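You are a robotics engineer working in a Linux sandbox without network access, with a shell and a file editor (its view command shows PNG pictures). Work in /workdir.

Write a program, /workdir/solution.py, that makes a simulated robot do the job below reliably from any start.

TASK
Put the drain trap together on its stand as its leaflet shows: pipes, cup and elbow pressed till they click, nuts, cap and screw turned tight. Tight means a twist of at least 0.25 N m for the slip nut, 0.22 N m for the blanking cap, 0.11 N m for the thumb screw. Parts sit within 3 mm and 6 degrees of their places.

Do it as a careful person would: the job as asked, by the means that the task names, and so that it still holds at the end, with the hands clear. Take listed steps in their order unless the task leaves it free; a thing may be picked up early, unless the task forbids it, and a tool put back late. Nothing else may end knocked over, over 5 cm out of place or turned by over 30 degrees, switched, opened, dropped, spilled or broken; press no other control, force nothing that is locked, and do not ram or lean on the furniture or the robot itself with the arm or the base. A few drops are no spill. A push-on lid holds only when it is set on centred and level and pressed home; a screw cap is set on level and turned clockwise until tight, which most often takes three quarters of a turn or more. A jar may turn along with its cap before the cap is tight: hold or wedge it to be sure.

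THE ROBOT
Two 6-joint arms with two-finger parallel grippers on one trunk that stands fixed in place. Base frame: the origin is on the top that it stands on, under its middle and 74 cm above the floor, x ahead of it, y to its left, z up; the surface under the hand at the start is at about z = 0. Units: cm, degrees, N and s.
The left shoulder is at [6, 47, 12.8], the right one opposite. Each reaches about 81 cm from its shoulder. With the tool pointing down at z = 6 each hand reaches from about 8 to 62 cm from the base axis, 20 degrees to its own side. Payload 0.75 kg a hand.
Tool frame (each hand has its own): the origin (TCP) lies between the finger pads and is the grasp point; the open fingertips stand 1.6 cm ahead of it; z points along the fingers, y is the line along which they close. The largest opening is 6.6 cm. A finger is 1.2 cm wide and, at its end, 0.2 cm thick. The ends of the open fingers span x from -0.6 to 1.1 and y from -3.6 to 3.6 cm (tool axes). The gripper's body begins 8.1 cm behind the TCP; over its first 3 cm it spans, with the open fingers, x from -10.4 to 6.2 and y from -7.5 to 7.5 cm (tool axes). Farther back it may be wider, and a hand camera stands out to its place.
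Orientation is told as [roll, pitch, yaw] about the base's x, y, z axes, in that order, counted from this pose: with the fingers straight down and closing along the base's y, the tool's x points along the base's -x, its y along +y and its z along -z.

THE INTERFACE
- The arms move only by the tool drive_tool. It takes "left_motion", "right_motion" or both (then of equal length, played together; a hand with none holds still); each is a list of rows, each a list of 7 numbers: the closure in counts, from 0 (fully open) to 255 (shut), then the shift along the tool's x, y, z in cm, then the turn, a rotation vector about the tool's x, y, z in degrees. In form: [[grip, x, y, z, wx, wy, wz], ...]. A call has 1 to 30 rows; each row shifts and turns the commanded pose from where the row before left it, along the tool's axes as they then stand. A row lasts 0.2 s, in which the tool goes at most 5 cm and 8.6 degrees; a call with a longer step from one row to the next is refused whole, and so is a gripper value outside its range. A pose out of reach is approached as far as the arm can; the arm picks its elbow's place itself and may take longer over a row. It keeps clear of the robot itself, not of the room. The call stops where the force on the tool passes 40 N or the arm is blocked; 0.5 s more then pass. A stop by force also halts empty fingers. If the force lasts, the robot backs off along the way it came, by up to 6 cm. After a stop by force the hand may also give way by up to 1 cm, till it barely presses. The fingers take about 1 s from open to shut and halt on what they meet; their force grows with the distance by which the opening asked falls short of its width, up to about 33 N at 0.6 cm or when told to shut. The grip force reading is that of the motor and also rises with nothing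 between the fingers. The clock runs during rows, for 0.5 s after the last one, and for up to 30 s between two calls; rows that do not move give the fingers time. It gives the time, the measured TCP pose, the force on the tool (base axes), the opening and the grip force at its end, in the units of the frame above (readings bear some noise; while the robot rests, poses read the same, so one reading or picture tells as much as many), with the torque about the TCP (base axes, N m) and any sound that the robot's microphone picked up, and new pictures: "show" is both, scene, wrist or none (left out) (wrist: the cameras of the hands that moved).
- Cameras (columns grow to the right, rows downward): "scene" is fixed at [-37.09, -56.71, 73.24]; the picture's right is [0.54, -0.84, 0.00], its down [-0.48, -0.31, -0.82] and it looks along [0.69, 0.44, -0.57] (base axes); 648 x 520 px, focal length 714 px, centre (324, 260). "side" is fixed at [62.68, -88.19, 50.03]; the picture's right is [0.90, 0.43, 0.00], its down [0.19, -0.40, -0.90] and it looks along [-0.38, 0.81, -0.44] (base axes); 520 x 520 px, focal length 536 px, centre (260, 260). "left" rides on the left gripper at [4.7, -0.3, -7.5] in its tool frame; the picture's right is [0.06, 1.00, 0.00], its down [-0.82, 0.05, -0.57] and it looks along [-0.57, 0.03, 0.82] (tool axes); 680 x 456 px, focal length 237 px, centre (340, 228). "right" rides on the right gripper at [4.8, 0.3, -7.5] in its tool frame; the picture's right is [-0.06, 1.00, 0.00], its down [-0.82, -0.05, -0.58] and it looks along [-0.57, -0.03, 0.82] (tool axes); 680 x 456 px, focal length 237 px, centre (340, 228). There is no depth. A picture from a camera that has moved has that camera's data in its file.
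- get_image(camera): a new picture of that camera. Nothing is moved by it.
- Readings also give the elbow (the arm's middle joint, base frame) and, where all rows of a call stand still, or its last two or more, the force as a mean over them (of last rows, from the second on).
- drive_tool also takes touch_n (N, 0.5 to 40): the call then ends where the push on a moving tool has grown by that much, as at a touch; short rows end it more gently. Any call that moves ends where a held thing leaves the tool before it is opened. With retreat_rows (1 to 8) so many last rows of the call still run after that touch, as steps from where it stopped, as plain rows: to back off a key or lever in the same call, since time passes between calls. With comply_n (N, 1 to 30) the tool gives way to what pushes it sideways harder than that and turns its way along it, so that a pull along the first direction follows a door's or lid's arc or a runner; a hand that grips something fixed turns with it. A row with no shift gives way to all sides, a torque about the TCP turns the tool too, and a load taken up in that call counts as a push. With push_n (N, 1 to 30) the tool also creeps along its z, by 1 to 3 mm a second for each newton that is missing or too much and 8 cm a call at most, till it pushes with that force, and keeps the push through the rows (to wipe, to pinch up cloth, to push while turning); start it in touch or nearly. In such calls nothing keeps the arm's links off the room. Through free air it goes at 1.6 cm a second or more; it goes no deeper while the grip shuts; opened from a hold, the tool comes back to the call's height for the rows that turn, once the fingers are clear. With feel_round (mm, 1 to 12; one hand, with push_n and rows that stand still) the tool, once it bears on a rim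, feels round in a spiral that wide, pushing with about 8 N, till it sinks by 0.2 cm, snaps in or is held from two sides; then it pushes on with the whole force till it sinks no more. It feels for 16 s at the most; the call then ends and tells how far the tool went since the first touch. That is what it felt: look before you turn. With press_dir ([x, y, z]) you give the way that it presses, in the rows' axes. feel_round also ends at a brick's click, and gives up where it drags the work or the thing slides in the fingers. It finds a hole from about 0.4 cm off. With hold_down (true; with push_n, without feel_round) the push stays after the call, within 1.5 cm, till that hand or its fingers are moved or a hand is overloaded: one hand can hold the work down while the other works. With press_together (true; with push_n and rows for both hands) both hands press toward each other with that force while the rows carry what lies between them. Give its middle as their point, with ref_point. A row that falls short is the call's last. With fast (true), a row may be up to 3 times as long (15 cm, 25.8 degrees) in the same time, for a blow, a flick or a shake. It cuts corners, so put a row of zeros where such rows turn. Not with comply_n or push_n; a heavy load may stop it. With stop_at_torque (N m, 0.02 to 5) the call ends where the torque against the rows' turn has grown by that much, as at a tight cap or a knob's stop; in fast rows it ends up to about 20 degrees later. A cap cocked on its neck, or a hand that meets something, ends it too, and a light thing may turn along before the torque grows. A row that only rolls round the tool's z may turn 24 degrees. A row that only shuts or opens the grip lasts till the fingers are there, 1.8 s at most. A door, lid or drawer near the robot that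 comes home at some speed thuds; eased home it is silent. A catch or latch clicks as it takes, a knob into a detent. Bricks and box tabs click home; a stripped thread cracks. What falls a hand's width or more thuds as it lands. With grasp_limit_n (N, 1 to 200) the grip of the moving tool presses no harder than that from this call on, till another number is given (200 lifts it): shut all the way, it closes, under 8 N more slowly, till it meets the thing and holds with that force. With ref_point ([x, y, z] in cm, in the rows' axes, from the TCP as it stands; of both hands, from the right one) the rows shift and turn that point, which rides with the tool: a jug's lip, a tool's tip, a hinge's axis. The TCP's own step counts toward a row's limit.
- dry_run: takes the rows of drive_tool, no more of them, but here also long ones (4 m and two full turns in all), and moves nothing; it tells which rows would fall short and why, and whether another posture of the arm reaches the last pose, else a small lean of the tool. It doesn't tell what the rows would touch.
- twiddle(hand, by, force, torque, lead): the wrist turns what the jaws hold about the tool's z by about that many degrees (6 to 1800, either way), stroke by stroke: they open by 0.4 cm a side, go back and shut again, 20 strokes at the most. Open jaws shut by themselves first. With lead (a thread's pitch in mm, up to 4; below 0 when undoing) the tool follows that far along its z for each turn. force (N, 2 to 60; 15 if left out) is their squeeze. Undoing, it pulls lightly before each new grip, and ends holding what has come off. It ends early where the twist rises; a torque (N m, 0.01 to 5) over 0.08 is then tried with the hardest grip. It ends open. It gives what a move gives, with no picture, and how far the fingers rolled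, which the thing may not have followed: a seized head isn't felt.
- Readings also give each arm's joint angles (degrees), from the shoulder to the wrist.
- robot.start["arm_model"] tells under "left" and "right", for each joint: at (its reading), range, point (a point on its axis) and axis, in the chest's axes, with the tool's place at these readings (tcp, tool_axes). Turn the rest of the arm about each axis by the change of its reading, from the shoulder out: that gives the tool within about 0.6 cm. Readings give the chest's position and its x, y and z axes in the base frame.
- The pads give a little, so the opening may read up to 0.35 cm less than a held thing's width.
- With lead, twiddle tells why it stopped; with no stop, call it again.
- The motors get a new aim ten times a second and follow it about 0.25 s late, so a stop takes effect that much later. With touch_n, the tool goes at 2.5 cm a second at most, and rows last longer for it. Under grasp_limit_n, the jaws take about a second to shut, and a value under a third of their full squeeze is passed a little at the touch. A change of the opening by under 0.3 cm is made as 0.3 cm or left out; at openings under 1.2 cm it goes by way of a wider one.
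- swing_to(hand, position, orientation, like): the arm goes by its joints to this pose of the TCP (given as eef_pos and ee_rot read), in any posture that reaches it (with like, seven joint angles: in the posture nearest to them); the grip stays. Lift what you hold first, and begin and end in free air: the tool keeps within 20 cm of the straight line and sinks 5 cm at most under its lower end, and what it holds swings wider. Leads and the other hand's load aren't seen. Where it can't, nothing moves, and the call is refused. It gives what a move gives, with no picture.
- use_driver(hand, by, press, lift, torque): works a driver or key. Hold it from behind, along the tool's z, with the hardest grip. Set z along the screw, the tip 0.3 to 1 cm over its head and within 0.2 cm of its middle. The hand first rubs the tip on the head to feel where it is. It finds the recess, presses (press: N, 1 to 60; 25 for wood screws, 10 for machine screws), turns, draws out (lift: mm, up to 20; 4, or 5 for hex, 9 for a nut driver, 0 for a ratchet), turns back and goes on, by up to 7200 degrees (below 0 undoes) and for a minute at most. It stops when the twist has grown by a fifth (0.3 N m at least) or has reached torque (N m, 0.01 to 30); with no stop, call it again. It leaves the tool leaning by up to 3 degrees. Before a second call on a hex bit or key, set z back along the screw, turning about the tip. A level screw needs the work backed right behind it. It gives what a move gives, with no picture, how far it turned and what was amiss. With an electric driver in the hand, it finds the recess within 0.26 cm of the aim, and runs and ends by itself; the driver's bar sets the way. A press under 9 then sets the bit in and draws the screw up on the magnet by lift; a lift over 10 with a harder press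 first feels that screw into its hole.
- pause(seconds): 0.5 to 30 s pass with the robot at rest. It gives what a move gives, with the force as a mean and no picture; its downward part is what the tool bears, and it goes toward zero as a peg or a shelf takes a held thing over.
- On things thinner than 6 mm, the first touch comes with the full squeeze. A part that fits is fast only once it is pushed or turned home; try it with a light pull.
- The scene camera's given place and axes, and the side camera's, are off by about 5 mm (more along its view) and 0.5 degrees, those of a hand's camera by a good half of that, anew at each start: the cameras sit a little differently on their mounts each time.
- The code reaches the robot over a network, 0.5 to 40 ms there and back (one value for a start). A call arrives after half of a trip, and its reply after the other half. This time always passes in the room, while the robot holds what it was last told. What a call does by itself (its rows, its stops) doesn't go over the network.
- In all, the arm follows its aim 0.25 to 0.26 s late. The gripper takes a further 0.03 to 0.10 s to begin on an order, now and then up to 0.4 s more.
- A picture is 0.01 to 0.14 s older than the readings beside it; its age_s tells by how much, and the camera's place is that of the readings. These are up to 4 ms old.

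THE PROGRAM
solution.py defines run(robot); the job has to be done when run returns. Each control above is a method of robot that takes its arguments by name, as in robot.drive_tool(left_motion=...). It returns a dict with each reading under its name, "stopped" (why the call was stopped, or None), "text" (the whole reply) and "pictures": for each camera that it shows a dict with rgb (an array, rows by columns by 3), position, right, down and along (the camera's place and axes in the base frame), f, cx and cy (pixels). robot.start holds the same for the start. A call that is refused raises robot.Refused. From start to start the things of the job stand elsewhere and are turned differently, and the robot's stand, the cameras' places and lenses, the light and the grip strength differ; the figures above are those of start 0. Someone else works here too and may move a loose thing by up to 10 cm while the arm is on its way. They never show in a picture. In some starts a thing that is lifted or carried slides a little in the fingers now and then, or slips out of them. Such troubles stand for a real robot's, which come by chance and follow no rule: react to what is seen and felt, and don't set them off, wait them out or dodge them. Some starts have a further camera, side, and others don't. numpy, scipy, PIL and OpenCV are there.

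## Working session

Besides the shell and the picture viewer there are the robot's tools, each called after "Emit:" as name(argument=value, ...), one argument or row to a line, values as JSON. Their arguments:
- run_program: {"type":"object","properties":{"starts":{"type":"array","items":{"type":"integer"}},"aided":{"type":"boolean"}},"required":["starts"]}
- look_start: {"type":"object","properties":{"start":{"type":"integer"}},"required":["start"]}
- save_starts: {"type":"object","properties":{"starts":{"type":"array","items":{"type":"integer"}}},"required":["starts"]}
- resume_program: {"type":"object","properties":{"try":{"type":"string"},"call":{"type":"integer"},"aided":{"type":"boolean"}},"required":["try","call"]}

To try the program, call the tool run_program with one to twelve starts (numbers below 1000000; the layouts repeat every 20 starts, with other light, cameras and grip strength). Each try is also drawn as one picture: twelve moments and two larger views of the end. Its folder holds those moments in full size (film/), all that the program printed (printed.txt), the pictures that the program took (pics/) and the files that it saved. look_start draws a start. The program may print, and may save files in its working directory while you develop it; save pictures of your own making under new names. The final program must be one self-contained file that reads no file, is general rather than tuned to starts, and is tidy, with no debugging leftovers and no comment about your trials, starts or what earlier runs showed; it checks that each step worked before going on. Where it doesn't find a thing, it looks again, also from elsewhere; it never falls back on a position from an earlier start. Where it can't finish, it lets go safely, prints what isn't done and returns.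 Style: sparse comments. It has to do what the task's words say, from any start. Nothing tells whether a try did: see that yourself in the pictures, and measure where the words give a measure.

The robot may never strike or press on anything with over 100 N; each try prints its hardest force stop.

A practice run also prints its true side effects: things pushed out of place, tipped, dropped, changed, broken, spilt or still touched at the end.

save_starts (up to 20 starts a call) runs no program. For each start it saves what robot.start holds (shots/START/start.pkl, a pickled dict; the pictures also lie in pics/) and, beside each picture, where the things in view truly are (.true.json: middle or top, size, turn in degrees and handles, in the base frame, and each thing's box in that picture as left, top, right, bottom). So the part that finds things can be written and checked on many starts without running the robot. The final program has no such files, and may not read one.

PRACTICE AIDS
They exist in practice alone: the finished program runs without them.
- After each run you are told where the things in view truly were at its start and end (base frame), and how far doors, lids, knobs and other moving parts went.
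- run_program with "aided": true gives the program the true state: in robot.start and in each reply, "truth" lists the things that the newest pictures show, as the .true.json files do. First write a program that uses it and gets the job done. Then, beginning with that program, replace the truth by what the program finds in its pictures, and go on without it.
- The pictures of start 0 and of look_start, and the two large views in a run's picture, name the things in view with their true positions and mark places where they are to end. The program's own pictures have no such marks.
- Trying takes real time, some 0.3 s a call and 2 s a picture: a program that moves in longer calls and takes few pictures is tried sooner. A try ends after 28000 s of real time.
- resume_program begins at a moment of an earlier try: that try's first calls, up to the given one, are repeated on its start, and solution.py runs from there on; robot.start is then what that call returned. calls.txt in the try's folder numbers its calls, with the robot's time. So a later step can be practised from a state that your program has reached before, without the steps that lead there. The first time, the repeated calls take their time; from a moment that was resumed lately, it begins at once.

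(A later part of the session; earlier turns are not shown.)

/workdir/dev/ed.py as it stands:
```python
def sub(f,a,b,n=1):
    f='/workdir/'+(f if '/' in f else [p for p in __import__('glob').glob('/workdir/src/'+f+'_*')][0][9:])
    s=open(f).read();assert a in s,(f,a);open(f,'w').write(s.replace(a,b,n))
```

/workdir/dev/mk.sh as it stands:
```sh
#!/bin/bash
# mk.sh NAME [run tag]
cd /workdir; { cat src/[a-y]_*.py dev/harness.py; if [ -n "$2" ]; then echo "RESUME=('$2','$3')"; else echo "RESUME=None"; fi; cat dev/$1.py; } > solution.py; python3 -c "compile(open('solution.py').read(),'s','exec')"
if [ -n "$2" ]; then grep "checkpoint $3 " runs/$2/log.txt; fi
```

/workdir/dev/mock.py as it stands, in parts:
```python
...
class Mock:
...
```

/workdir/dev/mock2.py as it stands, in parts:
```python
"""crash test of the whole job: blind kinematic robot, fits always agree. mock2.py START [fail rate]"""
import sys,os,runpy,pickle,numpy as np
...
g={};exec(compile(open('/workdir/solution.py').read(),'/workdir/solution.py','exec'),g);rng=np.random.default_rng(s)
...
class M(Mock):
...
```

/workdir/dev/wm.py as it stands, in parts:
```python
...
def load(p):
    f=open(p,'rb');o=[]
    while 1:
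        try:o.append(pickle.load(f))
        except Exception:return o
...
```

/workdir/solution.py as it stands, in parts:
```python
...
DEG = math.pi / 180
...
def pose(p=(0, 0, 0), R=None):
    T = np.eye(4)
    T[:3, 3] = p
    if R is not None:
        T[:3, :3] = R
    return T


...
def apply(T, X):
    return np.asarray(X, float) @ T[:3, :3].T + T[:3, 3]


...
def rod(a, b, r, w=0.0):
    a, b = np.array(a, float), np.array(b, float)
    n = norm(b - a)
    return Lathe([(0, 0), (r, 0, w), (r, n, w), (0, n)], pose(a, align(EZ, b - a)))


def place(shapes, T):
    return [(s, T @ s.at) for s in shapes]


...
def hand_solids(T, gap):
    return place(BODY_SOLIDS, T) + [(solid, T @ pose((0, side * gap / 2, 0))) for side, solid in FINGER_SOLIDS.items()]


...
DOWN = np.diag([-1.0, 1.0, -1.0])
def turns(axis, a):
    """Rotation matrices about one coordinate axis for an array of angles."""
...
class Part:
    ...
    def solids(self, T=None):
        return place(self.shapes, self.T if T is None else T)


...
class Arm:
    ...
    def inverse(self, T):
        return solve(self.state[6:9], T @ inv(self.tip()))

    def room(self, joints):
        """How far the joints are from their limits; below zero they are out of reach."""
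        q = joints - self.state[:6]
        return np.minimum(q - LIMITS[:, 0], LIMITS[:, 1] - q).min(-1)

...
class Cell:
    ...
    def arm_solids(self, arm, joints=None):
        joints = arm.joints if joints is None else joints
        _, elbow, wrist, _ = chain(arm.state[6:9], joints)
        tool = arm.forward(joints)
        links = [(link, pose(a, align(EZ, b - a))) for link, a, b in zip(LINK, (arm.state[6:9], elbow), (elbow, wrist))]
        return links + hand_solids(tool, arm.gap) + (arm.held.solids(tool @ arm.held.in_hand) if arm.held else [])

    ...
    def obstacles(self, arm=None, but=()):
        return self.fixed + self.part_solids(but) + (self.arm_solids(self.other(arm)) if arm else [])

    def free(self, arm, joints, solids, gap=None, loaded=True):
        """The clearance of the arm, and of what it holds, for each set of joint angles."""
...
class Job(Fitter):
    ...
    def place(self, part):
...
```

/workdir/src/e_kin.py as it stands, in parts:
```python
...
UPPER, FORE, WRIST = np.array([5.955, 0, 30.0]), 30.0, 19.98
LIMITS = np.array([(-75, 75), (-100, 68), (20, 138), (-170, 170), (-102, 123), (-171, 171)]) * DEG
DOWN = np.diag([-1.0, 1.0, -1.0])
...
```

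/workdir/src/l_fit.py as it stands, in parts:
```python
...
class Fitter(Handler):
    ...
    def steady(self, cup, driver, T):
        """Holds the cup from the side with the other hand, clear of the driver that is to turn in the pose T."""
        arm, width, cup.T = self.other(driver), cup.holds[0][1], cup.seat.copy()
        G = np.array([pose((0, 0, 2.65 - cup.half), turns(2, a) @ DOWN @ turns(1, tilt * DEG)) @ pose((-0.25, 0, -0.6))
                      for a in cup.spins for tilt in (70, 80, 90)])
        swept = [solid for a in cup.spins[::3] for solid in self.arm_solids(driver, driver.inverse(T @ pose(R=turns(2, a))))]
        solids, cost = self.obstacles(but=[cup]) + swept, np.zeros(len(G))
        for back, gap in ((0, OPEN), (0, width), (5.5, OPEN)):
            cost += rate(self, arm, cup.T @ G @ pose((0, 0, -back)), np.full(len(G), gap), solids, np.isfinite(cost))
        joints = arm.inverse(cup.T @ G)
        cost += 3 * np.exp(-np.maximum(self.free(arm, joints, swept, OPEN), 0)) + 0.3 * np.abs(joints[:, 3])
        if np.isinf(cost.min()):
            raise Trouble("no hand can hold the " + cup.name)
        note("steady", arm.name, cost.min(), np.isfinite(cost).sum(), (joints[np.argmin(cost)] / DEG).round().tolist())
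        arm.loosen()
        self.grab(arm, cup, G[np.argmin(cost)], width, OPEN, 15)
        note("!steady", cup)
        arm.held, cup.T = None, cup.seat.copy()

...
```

```bash
cd /workdir/dev; cat > /tmp/st2.py <<'E'
import sys,os,numpy as np,time
sys.path.insert(0,'/workdir/dev')
from mock import Mock
os.chdir('/tmp');g={};exec(compile(open('/workdir/solution.py').read(),'s','exec'),g);globals().update(g)
for sx,sy in((32.3,4.5),):
    job=Job(Mock(7));base=pose((-sx,-sy,0));feet=[rod(a.shoulder*[1,1,0],a.shoulder*[1,1,.2],11) for a in job.arms]
    job.fixed=job.fixed+place([rod((0,0,0),(0,0,12),7),rod((0,0,6),(-22,0,60),4)]+feet,base)
    for a in job.arms: a.state[6:9]=apply(base,a.shoulder)
    for p in job.parts[:13]: p.T,p.placed,p.done=p.seat.copy(),True,True
    cup=job.parts[8];arm=job.arms[1];driver=job.arms[0];T=job.parts[12].seat@pose((0,0,3.4-2.05+1.25),DOWN)
    swept = [solid for a in cup.spins[::3] for solid in job.arm_solids(driver, driver.inverse(T @ pose(R=turns(2, a))))]
    for a in cup.spins:
      o=''
      for tilt in (60,75,90):
        G=pose((0, 0, 2.65 - cup.half), turns(2, a) @ DOWN @ turns(1, tilt * DEG)) @ pose((-0.25, 0, -0.6))
        j=arm.inverse(cup.T@G);o+=' | %s r%.0f f%.1f e%.1f s%.1f'%((j/DEG).round()[2:5].astype(int),arm.room(j)/DEG,job.free(arm,j[None],job.obstacles(but=[cup]),6.6)[0],job.free(arm,j[None],job.parts[9].solids(),6.6)[0],job.free(arm,j[None],swept,6.6)[0])
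      print('%4.0f'%(math.atan2(G[1,2],G[0,2])/DEG),o)
E
python3 /tmp/st2.py
```

```text
 180  | [ 11  61 131] r-9 f-2.4 e-0.5 s-2.3 | [ 11  78 132] r-9 f-2.5 e-1.0 s-1.1 | [ 11  94 132] r-9 f-1.1 e-1.1 s0.6
-165  | [ 11  57 141] r-18 f-2.4 e-1.2 s-1.7 | [ 11  76 143] r-20 f-2.9 e-2.9 s-0.6 | [ 11  96 143] r-20 f-3.3 e-3.3 s0.9
-150  | [ 11  49 150] r-27 f-1.7 e-1.7 s-2.6 | [ 11  72 154] r-31 f-3.0 e-3.0 s-0.6 | [ 11  99 155] r-32 f-3.9 e-3.8 s1.0
-135  | [ 11  34 158] r-35 f-2.0 e-1.9 s-4.9 | [ 11  61 165] r-42 f-3.7 e-3.7 s-3.4 | [ 11 106 166] r-43 f-5.7 e-5.7 s-0.4
-120  | [ 11   7 162] r-39 f-4.2 e-2.0 s-5.2 | [ 11  19 172] r-49 f-4.2 e-2.7 s-4.0 | [ 11 148 175] r-52 f-4.1 e-3.6 s-0.3
-105  | [ 11 -23 160] r-37 f-3.0 e-2.0 s-4.6 | [ 11 -49 169] r-46 f-4.0 e-3.2 s-4.4 | [  11 -115  171] r-48 f-3.2 e-3.2 s-0.4
 -90  | [ 11 -43 154] r-31 f-1.2 e-1.2 s-3.9 | [ 11 -69 159] r-36 f-2.2 e-2.2 s-1.6 | [  11 -101  160] r-37 f-2.3 e-2.3 s0.2
 -75  | [ 11 -54 145] r-22 f-2.0 e-1.6 s-1.9 | [ 11 -75 149] r-26 f-1.4 e-1.3 s-0.5 | [ 11 -97 149] r-26 f-1.4 e-1.4 s0.9
 -60  | [ 11 -60 136] r-13 f-2.3 e-1.3 s-2.2 | [ 11 -77 137] r-14 f-2.3 e-1.2 s-0.9 | [ 11 -95 137] r-14 f-1.7 e-1.5 s0.7
 -45  | [ 11 -63 125] r-9 f-0.7 e1.1 s-2.4 | [ 11 -78 126] r-9 f-0.6 e1.0 s-0.9 | [ 11 -93 125] r-9 f-0.7 e1.2 s0.5
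 -30  | [ 11 -63 114] r-9 f-0.6 e0.0 s-2.3 | [ 11 -78 113] r-9 f-0.4 e0.3 s-0.4 | [ 11 -92 112] r-9 f-0.5 e0.5 s0.5
 -15  | [ 26 -61  99] r-6 f0.4 e2.0 s-2.6 | [ 36 -75  97] r-8 f0.4 e2.0 s-0.3 | [ 41 -89  99] r-9 f0.5 e2.0 s1.1
  -0  | [ 58 -61  79] r-6 f0.4 e2.0 s-2.5 | [ 65 -77  80] r-8 f0.4 e2.0 s-0.1 | [ 69 -92  84] r-9 f0.5 e2.0 s1.1
  15  | [ 76 -63  61] r-4 f0.4 e1.4 s-2.6 | [ 83 -85  63] r-7 f0.4 e1.2 s-0.3 | [  86 -102   71] r-7 f0.5 e1.0 s1.1
  30  | [ 88 -66  43] r-1 f0.3 e0.3 s-2.6 | [ 96 -97  46] r-3 f-0.3 e-0.3 s-0.3 | [ 100 -118   58] r-4 f-0.4 e-0.4 s1.1
  45  | [ 95 -65  25] r4 f-0.1 e-0.1 s-2.5 | [ 104 -118   30] r3 f-1.6 e-1.6 s-0.1 | [ 108 -141   48] r2 f-1.4 e-1.4 s1.1
  60  | [ 98 -31   8] r10 f0.2 e0.2 s-2.6 | [ 108 -164   19] r6 f-1.2 e-1.2 s-0.3 | [ 112 -172   43] r-2 f-2.4 e-2.4 s1.1
  75  | [97 60 17] r17 f0.3 e0.3 s-2.6 | [106 134  24] r17 f-0.8 e-0.8 s-0.3 | [111 155  45] r15 f-2.9 e-2.9 s1.1
  90  | [92 67 35] r22 f0.2 e0.2 s-2.5 | [100 105  39] r24 f-0.9 e-0.9 s-0.1 | [104 128  53] r24 f-3.1 e-3.1 s1.1
 105  | [82 65 53] r26 f0.3 e0.3 s-2.6 | [89 89 55] r28 f-0.8 e-0.8 s-0.3 | [ 93 109  65] r29 f-2.9 e-2.9 s1.1
 120  | [67 62 70] r29 f0.2 e0.2 s-2.6 | [74 80 72] r31 f-1.2 e-1.2 s-0.3 | [77 96 78] r28 f-2.4 e-2.4 s1.1
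 135  | [45 60 89] r22 f-0.1 e-0.1 s-2.5 | [52 75 89] r20 f-1.6 e-1.6 s-0.1 | [56 89 92] r17 f-1.4 e-1.4 s1.1
 150  | [ 11  63 109] r-9 f-0.7 e-0.7 s-2.5 | [ 11  77 108] r-9 f-1.4 e-1.4 s-0.2 | [ 11  92 106] r-9 f-1.1 e-1.1 s1.1
 165  | [ 11  63 120] r-9 f-1.1 e-1.1 s-1.5 | [ 11  78 120] r-9 f-1.1 e-1.1 s-0.6 | [ 11  93 119] r-9 f-0.9 e-0.9 s0.5
```

```bash
cd /workdir/dev; cat > /tmp/st2.py <<'E'
import sys,os,numpy as np,time
sys.path.insert(0,'/workdir/dev')
from mock import Mock
os.chdir('/tmp');g={};exec(compile(open('/workdir/solution.py').read(),'s','exec'),g);globals().update(g)
for sx,sy in((32.3,4.5),(32.3,-.5)):
    job=Job(Mock(7));base=pose((-sx,-sy,0));feet=[rod(a.shoulder*[1,1,0],a.shoulder*[1,1,.2],11) for a in job.arms]
    job.fixed=job.fixed+place([rod((0,0,0),(0,0,12),7),rod((0,0,6),(-22,0,60),4)]+feet,base)
    for a in job.arms: a.state[6:9]=apply(base,a.shoulder)
    for p in job.parts[:13]: p.T,p.placed,p.done=p.seat.copy(),True,True
    cup=job.parts[8];arm=job.arms[1];driver=job.arms[0];T=job.parts[12].seat@pose((0,0,3.4-2.05+1.25),DOWN)
    swept = [hand_solids(T @ pose(R=turns(2, a)),3.0) for a in cup.spins]
    for a in np.array([22.5,30,37.5,45,52.5,60,75,90,105,120,127.5,135,142.5])*DEG+math.pi:
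      o=''
      for tilt in (60,65,70,75):
        G=pose((0, 0, 2.65 - cup.half), turns(2, a) @ DOWN @ turns(1, tilt * DEG)) @ pose((-0.3, 0, -1.2))
        j=arm.inverse(cup.T@G);s=np.array([job.free(arm,j[None],w,6.6)[0] for w in swept])
        o+=' | q4 %2.0f r%2.0f f%4.1f e%4.1f s%4.1f %2d'%(j[4]/DEG,arm.room(j)/DEG,job.free(arm,j[None],job.obstacles(but=[cup]),5.34)[0],job.free(arm,j[None],job.parts[9].solids(),6.6)[0],s.min(),(s>.2).sum())
      print('%4.0f'%(math.atan2(G[1,2],G[0,2])/DEG),o)
E
python3 /tmp/st2.py; python3 - <<'E'
import pickle
s=pickle.load(open('/workdir/shots/7/start.pkl','rb'));print(s['arm_model']['right']['range'])
E
```

```text
  22  | q4 52 r-4 f-0.2 e 1.1 s-0.8 10 | q4 52 r-4 f-0.2 e 0.9 s 0.0 16 | q4 53 r-5 f-0.1 e 0.7 s 0.9 24 | q4 55 r-6 f-0.0 e 0.7 s 1.6 24
  30  | q4 43 r-2 f-0.2 e 0.6 s-1.0 10 | q4 43 r-2 f-0.2 e 0.3 s-0.2 20 | q4 44 r-3 f-0.1 e-0.0 s 0.5 24 | q4 47 r-4 f-0.0 e-0.2 s 1.2 24
  38  | q4 34 r 1 f-0.2 e 0.1 s-0.8 10 | q4 34 r 0 f-0.2 e-0.2 s 0.0 16 | q4 35 r-1 f-0.1 e-0.5 s 0.9 24 | q4 39 r-1 f-0.3 e-0.8 s 1.6 24
  45  | q4 25 r 4 f-0.2 e 0.1 s-1.0 10 | q4 24 r 3 f-0.4 e-0.4 s-0.2 20 | q4 26 r 3 f-0.9 e-0.9 s 0.5 24 | q4 31 r 2 f-1.3 e-1.5 s 1.2 24
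  52  | q4 16 r 7 f-0.2 e 0.2 s-0.8 10 | q4 15 r 6 f-0.4 e-0.4 s 0.0 16 | q4 18 r 6 f-0.9 e-0.9 s 0.9 24 | q4 24 r 6 f-1.5 e-1.4 s 1.6 24
  60  | q4  8 r10 f-0.2 e 0.2 s-1.0 10 | q4  5 r10 f-0.2 e-0.4 s-0.2 20 | q4 11 r10 f-0.6 e-0.8 s 0.5 24 | q4 19 r 6 f-0.8 e-1.1 s 1.2 24
  75  | q4 17 r17 f-0.2 e 0.9 s-1.0 10 | q4 15 r17 f-0.2 e 0.5 s-0.2 20 | q4 18 r17 f-0.4 e-0.0 s 0.5 24 | q4 24 r18 f-1.0 e-0.5 s 1.2 24
  90  | q4 35 r23 f-0.2 e 0.7 s-1.0 10 | q4 35 r23 f-0.2 e 0.3 s-0.2 20 | q4 36 r24 f-0.1 e-0.1 s 0.5 24 | q4 39 r24 f-0.6 e-0.6 s 1.2 24
 105  | q4 53 r27 f-0.2 e 0.9 s-1.0 10 | q4 53 r28 f-0.2 e 0.5 s-0.2 20 | q4 54 r28 f-0.4 e-0.0 s 0.5 24 | q4 56 r29 f-1.0 e-0.5 s 1.2 24
 120  | q4 71 r29 f-0.2 e 0.2 s-1.0 10 | q4 71 r30 f-0.2 e-0.4 s-0.2 20 | q4 71 r31 f-0.6 e-0.8 s 0.5 24 | q4 73 r31 f-0.8 e-1.1 s 1.2 24
 128  | q4 80 r29 f-0.2 e 0.2 s-0.8 10 | q4 80 r29 f-0.4 e-0.4 s 0.0 16 | q4 80 r28 f-0.9 e-0.9 s 0.9 24 | q4 81 r27 f-1.5 e-1.4 s 1.6 24
 135  | q4 90 r22 f-0.2 e 0.1 s-1.0 10 | q4 89 r22 f-0.4 e-0.4 s-0.2 20 | q4 89 r21 f-0.9 e-0.9 s 0.5 24 | q4 90 r20 f-1.3 e-1.5 s 1.2 24
 142  | q4 102 r 1 f-0.2 e 0.1 s-0.8 10 | q4 100 r 6 f-0.2 e-0.2 s 0.0 16 | q4 99 r10 f-0.1 e-0.5 s 0.9 24 | q4 99 r11 f-0.3 e-0.8 s 1.6 24
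  22  | q4 49 r-2 f-0.2 e 1.1 s-0.8 10 | q4 50 r-3 f-0.2 e 0.9 s 0.0 16 | q4 52 r-4 f-0.1 e 0.7 s 0.9 24 | q4 54 r-5 f-0.0 e 0.7 s 1.6 24
  30  | q4 40 r 0 f-0.2 e 0.6 s-1.0 10 | q4 41 r-1 f-0.2 e 0.3 s-0.2 20 | q4 43 r-2 f-0.1 e-0.0 s 0.5 24 | q4 46 r-2 f-0.0 e-0.2 s 1.2 24
  38  | q4 31 r 3 f-0.2 e 0.1 s-0.8 10 | q4 32 r 2 f-0.2 e-0.2 s 0.0 16 | q4 34 r 1 f-0.1 e-0.5 s 0.9 24 | q4 38 r 1 f-0.3 e-0.8 s 1.6 24
  45  | q4 22 r 6 f-0.2 e 0.1 s-1.0 10 | q4 22 r 5 f-0.4 e-0.4 s-0.2 20 | q4 26 r 5 f-0.9 e-0.9 s 0.5 24 | q4 31 r 5 f-1.3 e-1.5 s 1.2 24
  52  | q4 12 r10 f-0.2 e 0.2 s-0.8 10 | q4 13 r 9 f-0.4 e-0.4 s 0.0 16 | q4 18 r 9 f-0.9 e-0.9 s 0.9 24 | q4 25 r 9 f-1.5 e-1.4 s 1.6 24
  60  | q4  4 r11 f-0.2 e 0.2 s-1.0 10 | q4  5 r 8 f-0.2 e-0.4 s-0.2 20 | q4 13 r-3 f-0.6 e-0.8 s 0.5 24 | q4 22 r-6 f-0.8 e-1.1 s 1.2 24
  75  | q4 19 r21 f-0.2 e 0.9 s-1.0 10 | q4 19 r21 f-0.2 e 0.5 s-0.2 20 | q4 23 r22 f-0.4 e-0.0 s 0.5 24 | q4 29 r21 f-1.0 e-0.5 s 1.2 24
  90  | q4 38 r27 f-0.2 e 0.7 s-1.0 10 | q4 38 r28 f-0.2 e 0.3 s-0.2 20 | q4 41 r29 f-0.1 e-0.1 s 0.5 24 | q4 44 r28 f-0.6 e-0.6 s 1.2 24
 105  | q4 56 r31 f-0.2 e 0.9 s-1.0 10 | q4 56 r32 f-0.2 e 0.5 s-0.2 20 | q4 58 r33 f-0.4 e-0.0 s 0.5 24 | q4 60 r34 f-1.0 e-0.5 s 1.2 24
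 120  | q4 72 r33 f-0.2 e 0.2 s-1.0 10 | q4 73 r34 f-0.2 e-0.4 s-0.2 20 | q4 74 r35 f-0.6 e-0.8 s 0.5 24 | q4 76 r36 f-0.8 e-1.1 s 1.2 24
 128  | q4 81 r34 f-0.2 e 0.2 s-0.8 10 | q4 81 r35 f-0.4 e-0.4 s 0.0 16 | q4 82 r35 f-0.9 e-0.9 s 0.9 24 | q4 84 r34 f-1.5 e-1.4 s 1.6 24
 135  | q4 89 r31 f-0.2 e 0.1 s-1.0 10 | q4 90 r31 f-0.4 e-0.4 s-0.2 20 | q4 90 r30 f-0.9 e-0.9 s 0.5 24 | q4 91 r28 f-1.3 e-1.5 s 1.2 24
 142  | q4 98 r25 f-0.2 e 0.1 s-0.8 10 | q4 98 r24 f-0.2 e-0.2 s 0.0 16 | q4 99 r23 f-0.1 e-0.5 s 0.9 24 | q4 100 r22 f-0.3 e-0.8 s 1.6 24
[[-175.0, 175.0], [-104.0, 70.0], [0.0, 0.0], [2.0, 178.0], [-175.0, 175.0], [-105.0, 126.0], [-175.0, 175.0]]
```

```bash
cd /workdir; python3 - <<'E'
from PIL import Image
a=Image.open('start0/pics/000_side.png');b=Image.open('start0/pics/000_scene.png')
im=Image.new('RGB',(1168,520));im.paste(a,(0,0));im.paste(b,(520,0));im.save('v/s.png')
E
```

```text
(no output)
```

View /workdir/v/s.png

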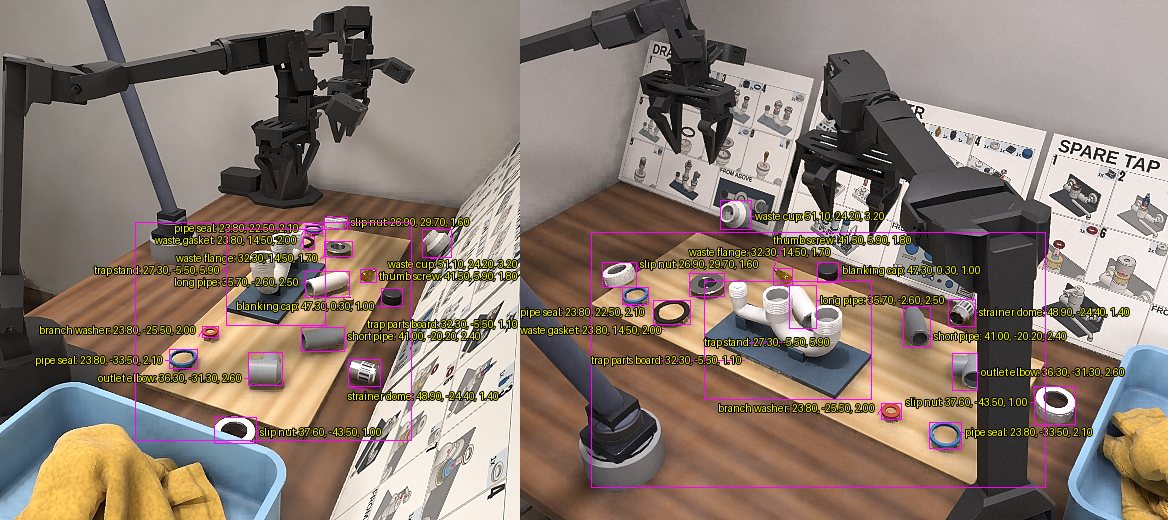

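```bash
cd /workdir; python3 - <<'E'
import sys; sys.path.insert(0,'/workdir/dev')
from ed import *
sub('e','[(-75, 75),','[(-95, 95),')
sub('l','pose((-0.25, 0, -0.6))','pose((-0.28, 0, -0.85))')
sub('l','for tilt in (70, 80, 90)]','for tilt in (78, 88)]')
E
dev/mk.sh x11; cd dev; python3 steady_test.py | grep -v '!' & (timeout 560 python3 - <<'E'
import sys;sys.argv=['mock2.py','2','0.1']
s=open('mock2.py').read().replace("m=M(s);","g['Spy'].t=property(lambda s:s.n*2.0,lambda s,v:0);g['CAP'][0]=3000;m=M(s);")
exec(s)
E
grep -E "steady|swivel|END t|VARI|POPT" /tmp/mock2/log.txt| cut -c1-150|awk 'NR<4||/steady|END/'); wait
```

```text
32.3 -5.5 right 255 lean 0.0
steady left 1.8245405194407696 21 [-42.0, 38.0, 80.0, -94.0, 78.0, -62.0]
   z [-0.5  -0.87 -0.03] elbow [-9.26 37.   32.92] wrist [10.41 19.11 19.05] free [0.18]
27.3 -5.5 right 255 lean 0.0
steady left 1.8152654900547252 19 [-46.0, 32.0, 91.0, -97.0, 75.0, -57.0]
   z [-0.5  -0.87 -0.03] elbow [-6.98 37.42 35.23] wrist [10.41 19.11 19.05] free [0.18]
32.3 -0.5 left 255 lean 5.0
steady right 2.681238343727123 6 [83.0, 45.0, 66.0, -85.0, 97.0, -68.0]
   z [ 0.97 -0.26 -0.03] elbow [-23.36 -21.32  29.91] wrist [-20.12   6.46  19.05] free [0.18]
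32.3 4.5 left 255 lean 0.0
steady right 2.516551924520284 6 [83.0, 34.0, 86.0, -100.0, 70.0, -58.0]
   z [ 0.97  0.26 -0.03] elbow [-23.47 -29.93  34.3 ] wrist [-20.12  -4.32  19.05] free [0.18]
33.5 -0.5 left 255 lean 6.5
steady right 2.6919439714189064 6 [82.0, 45.0, 66.0, -86.0, 96.0, -69.0]
   z [ 0.97 -0.26 -0.03] elbow [-23.99 -21.29  29.76] wrist [-20.12   6.46  19.05] free [0.18]
27.3 4.5 left 255 lean 0.0
steady right 7.706856991879423 1 [88.0, 55.0, 40.0, -77.0, 102.0, -82.0]
   z [ 0.94 -0.25 -0.21] elbow [-20.54 -23.53  25.15] wrist [-19.74   6.36  22.66] free [0.05]
37.3 -5.5 right 255 lean 3.5
steady left 1.8517593364417435 19 [-40.0, 35.0, 84.0, -101.0, 67.0, -58.0]
   z [-0.26 -0.97 -0.03] elbow [-14.44  38.11  33.88] wrist [ 5.39 21.19 19.05] free [0.18]
calls 437
#196 POPTEST 3 5.60 0 [ 0. -0. -0.] [-0. -0. -0.]
#209 POPTEST 0 5.60 0 [ 0.  0. -0.] [ 0. -0.  0.]
#222 POPTEST 1 5.60 0 [-0.  0. -0.] [0. 0. 0.]
#494 steady left 1.35 20 [-42.0, 39.0, 78.0, -93.0, 79.0, -63.0]
#501 TRUE !steady waste cup believed [-0.    1.07 18.07] 
#551 END t 1102.00
```

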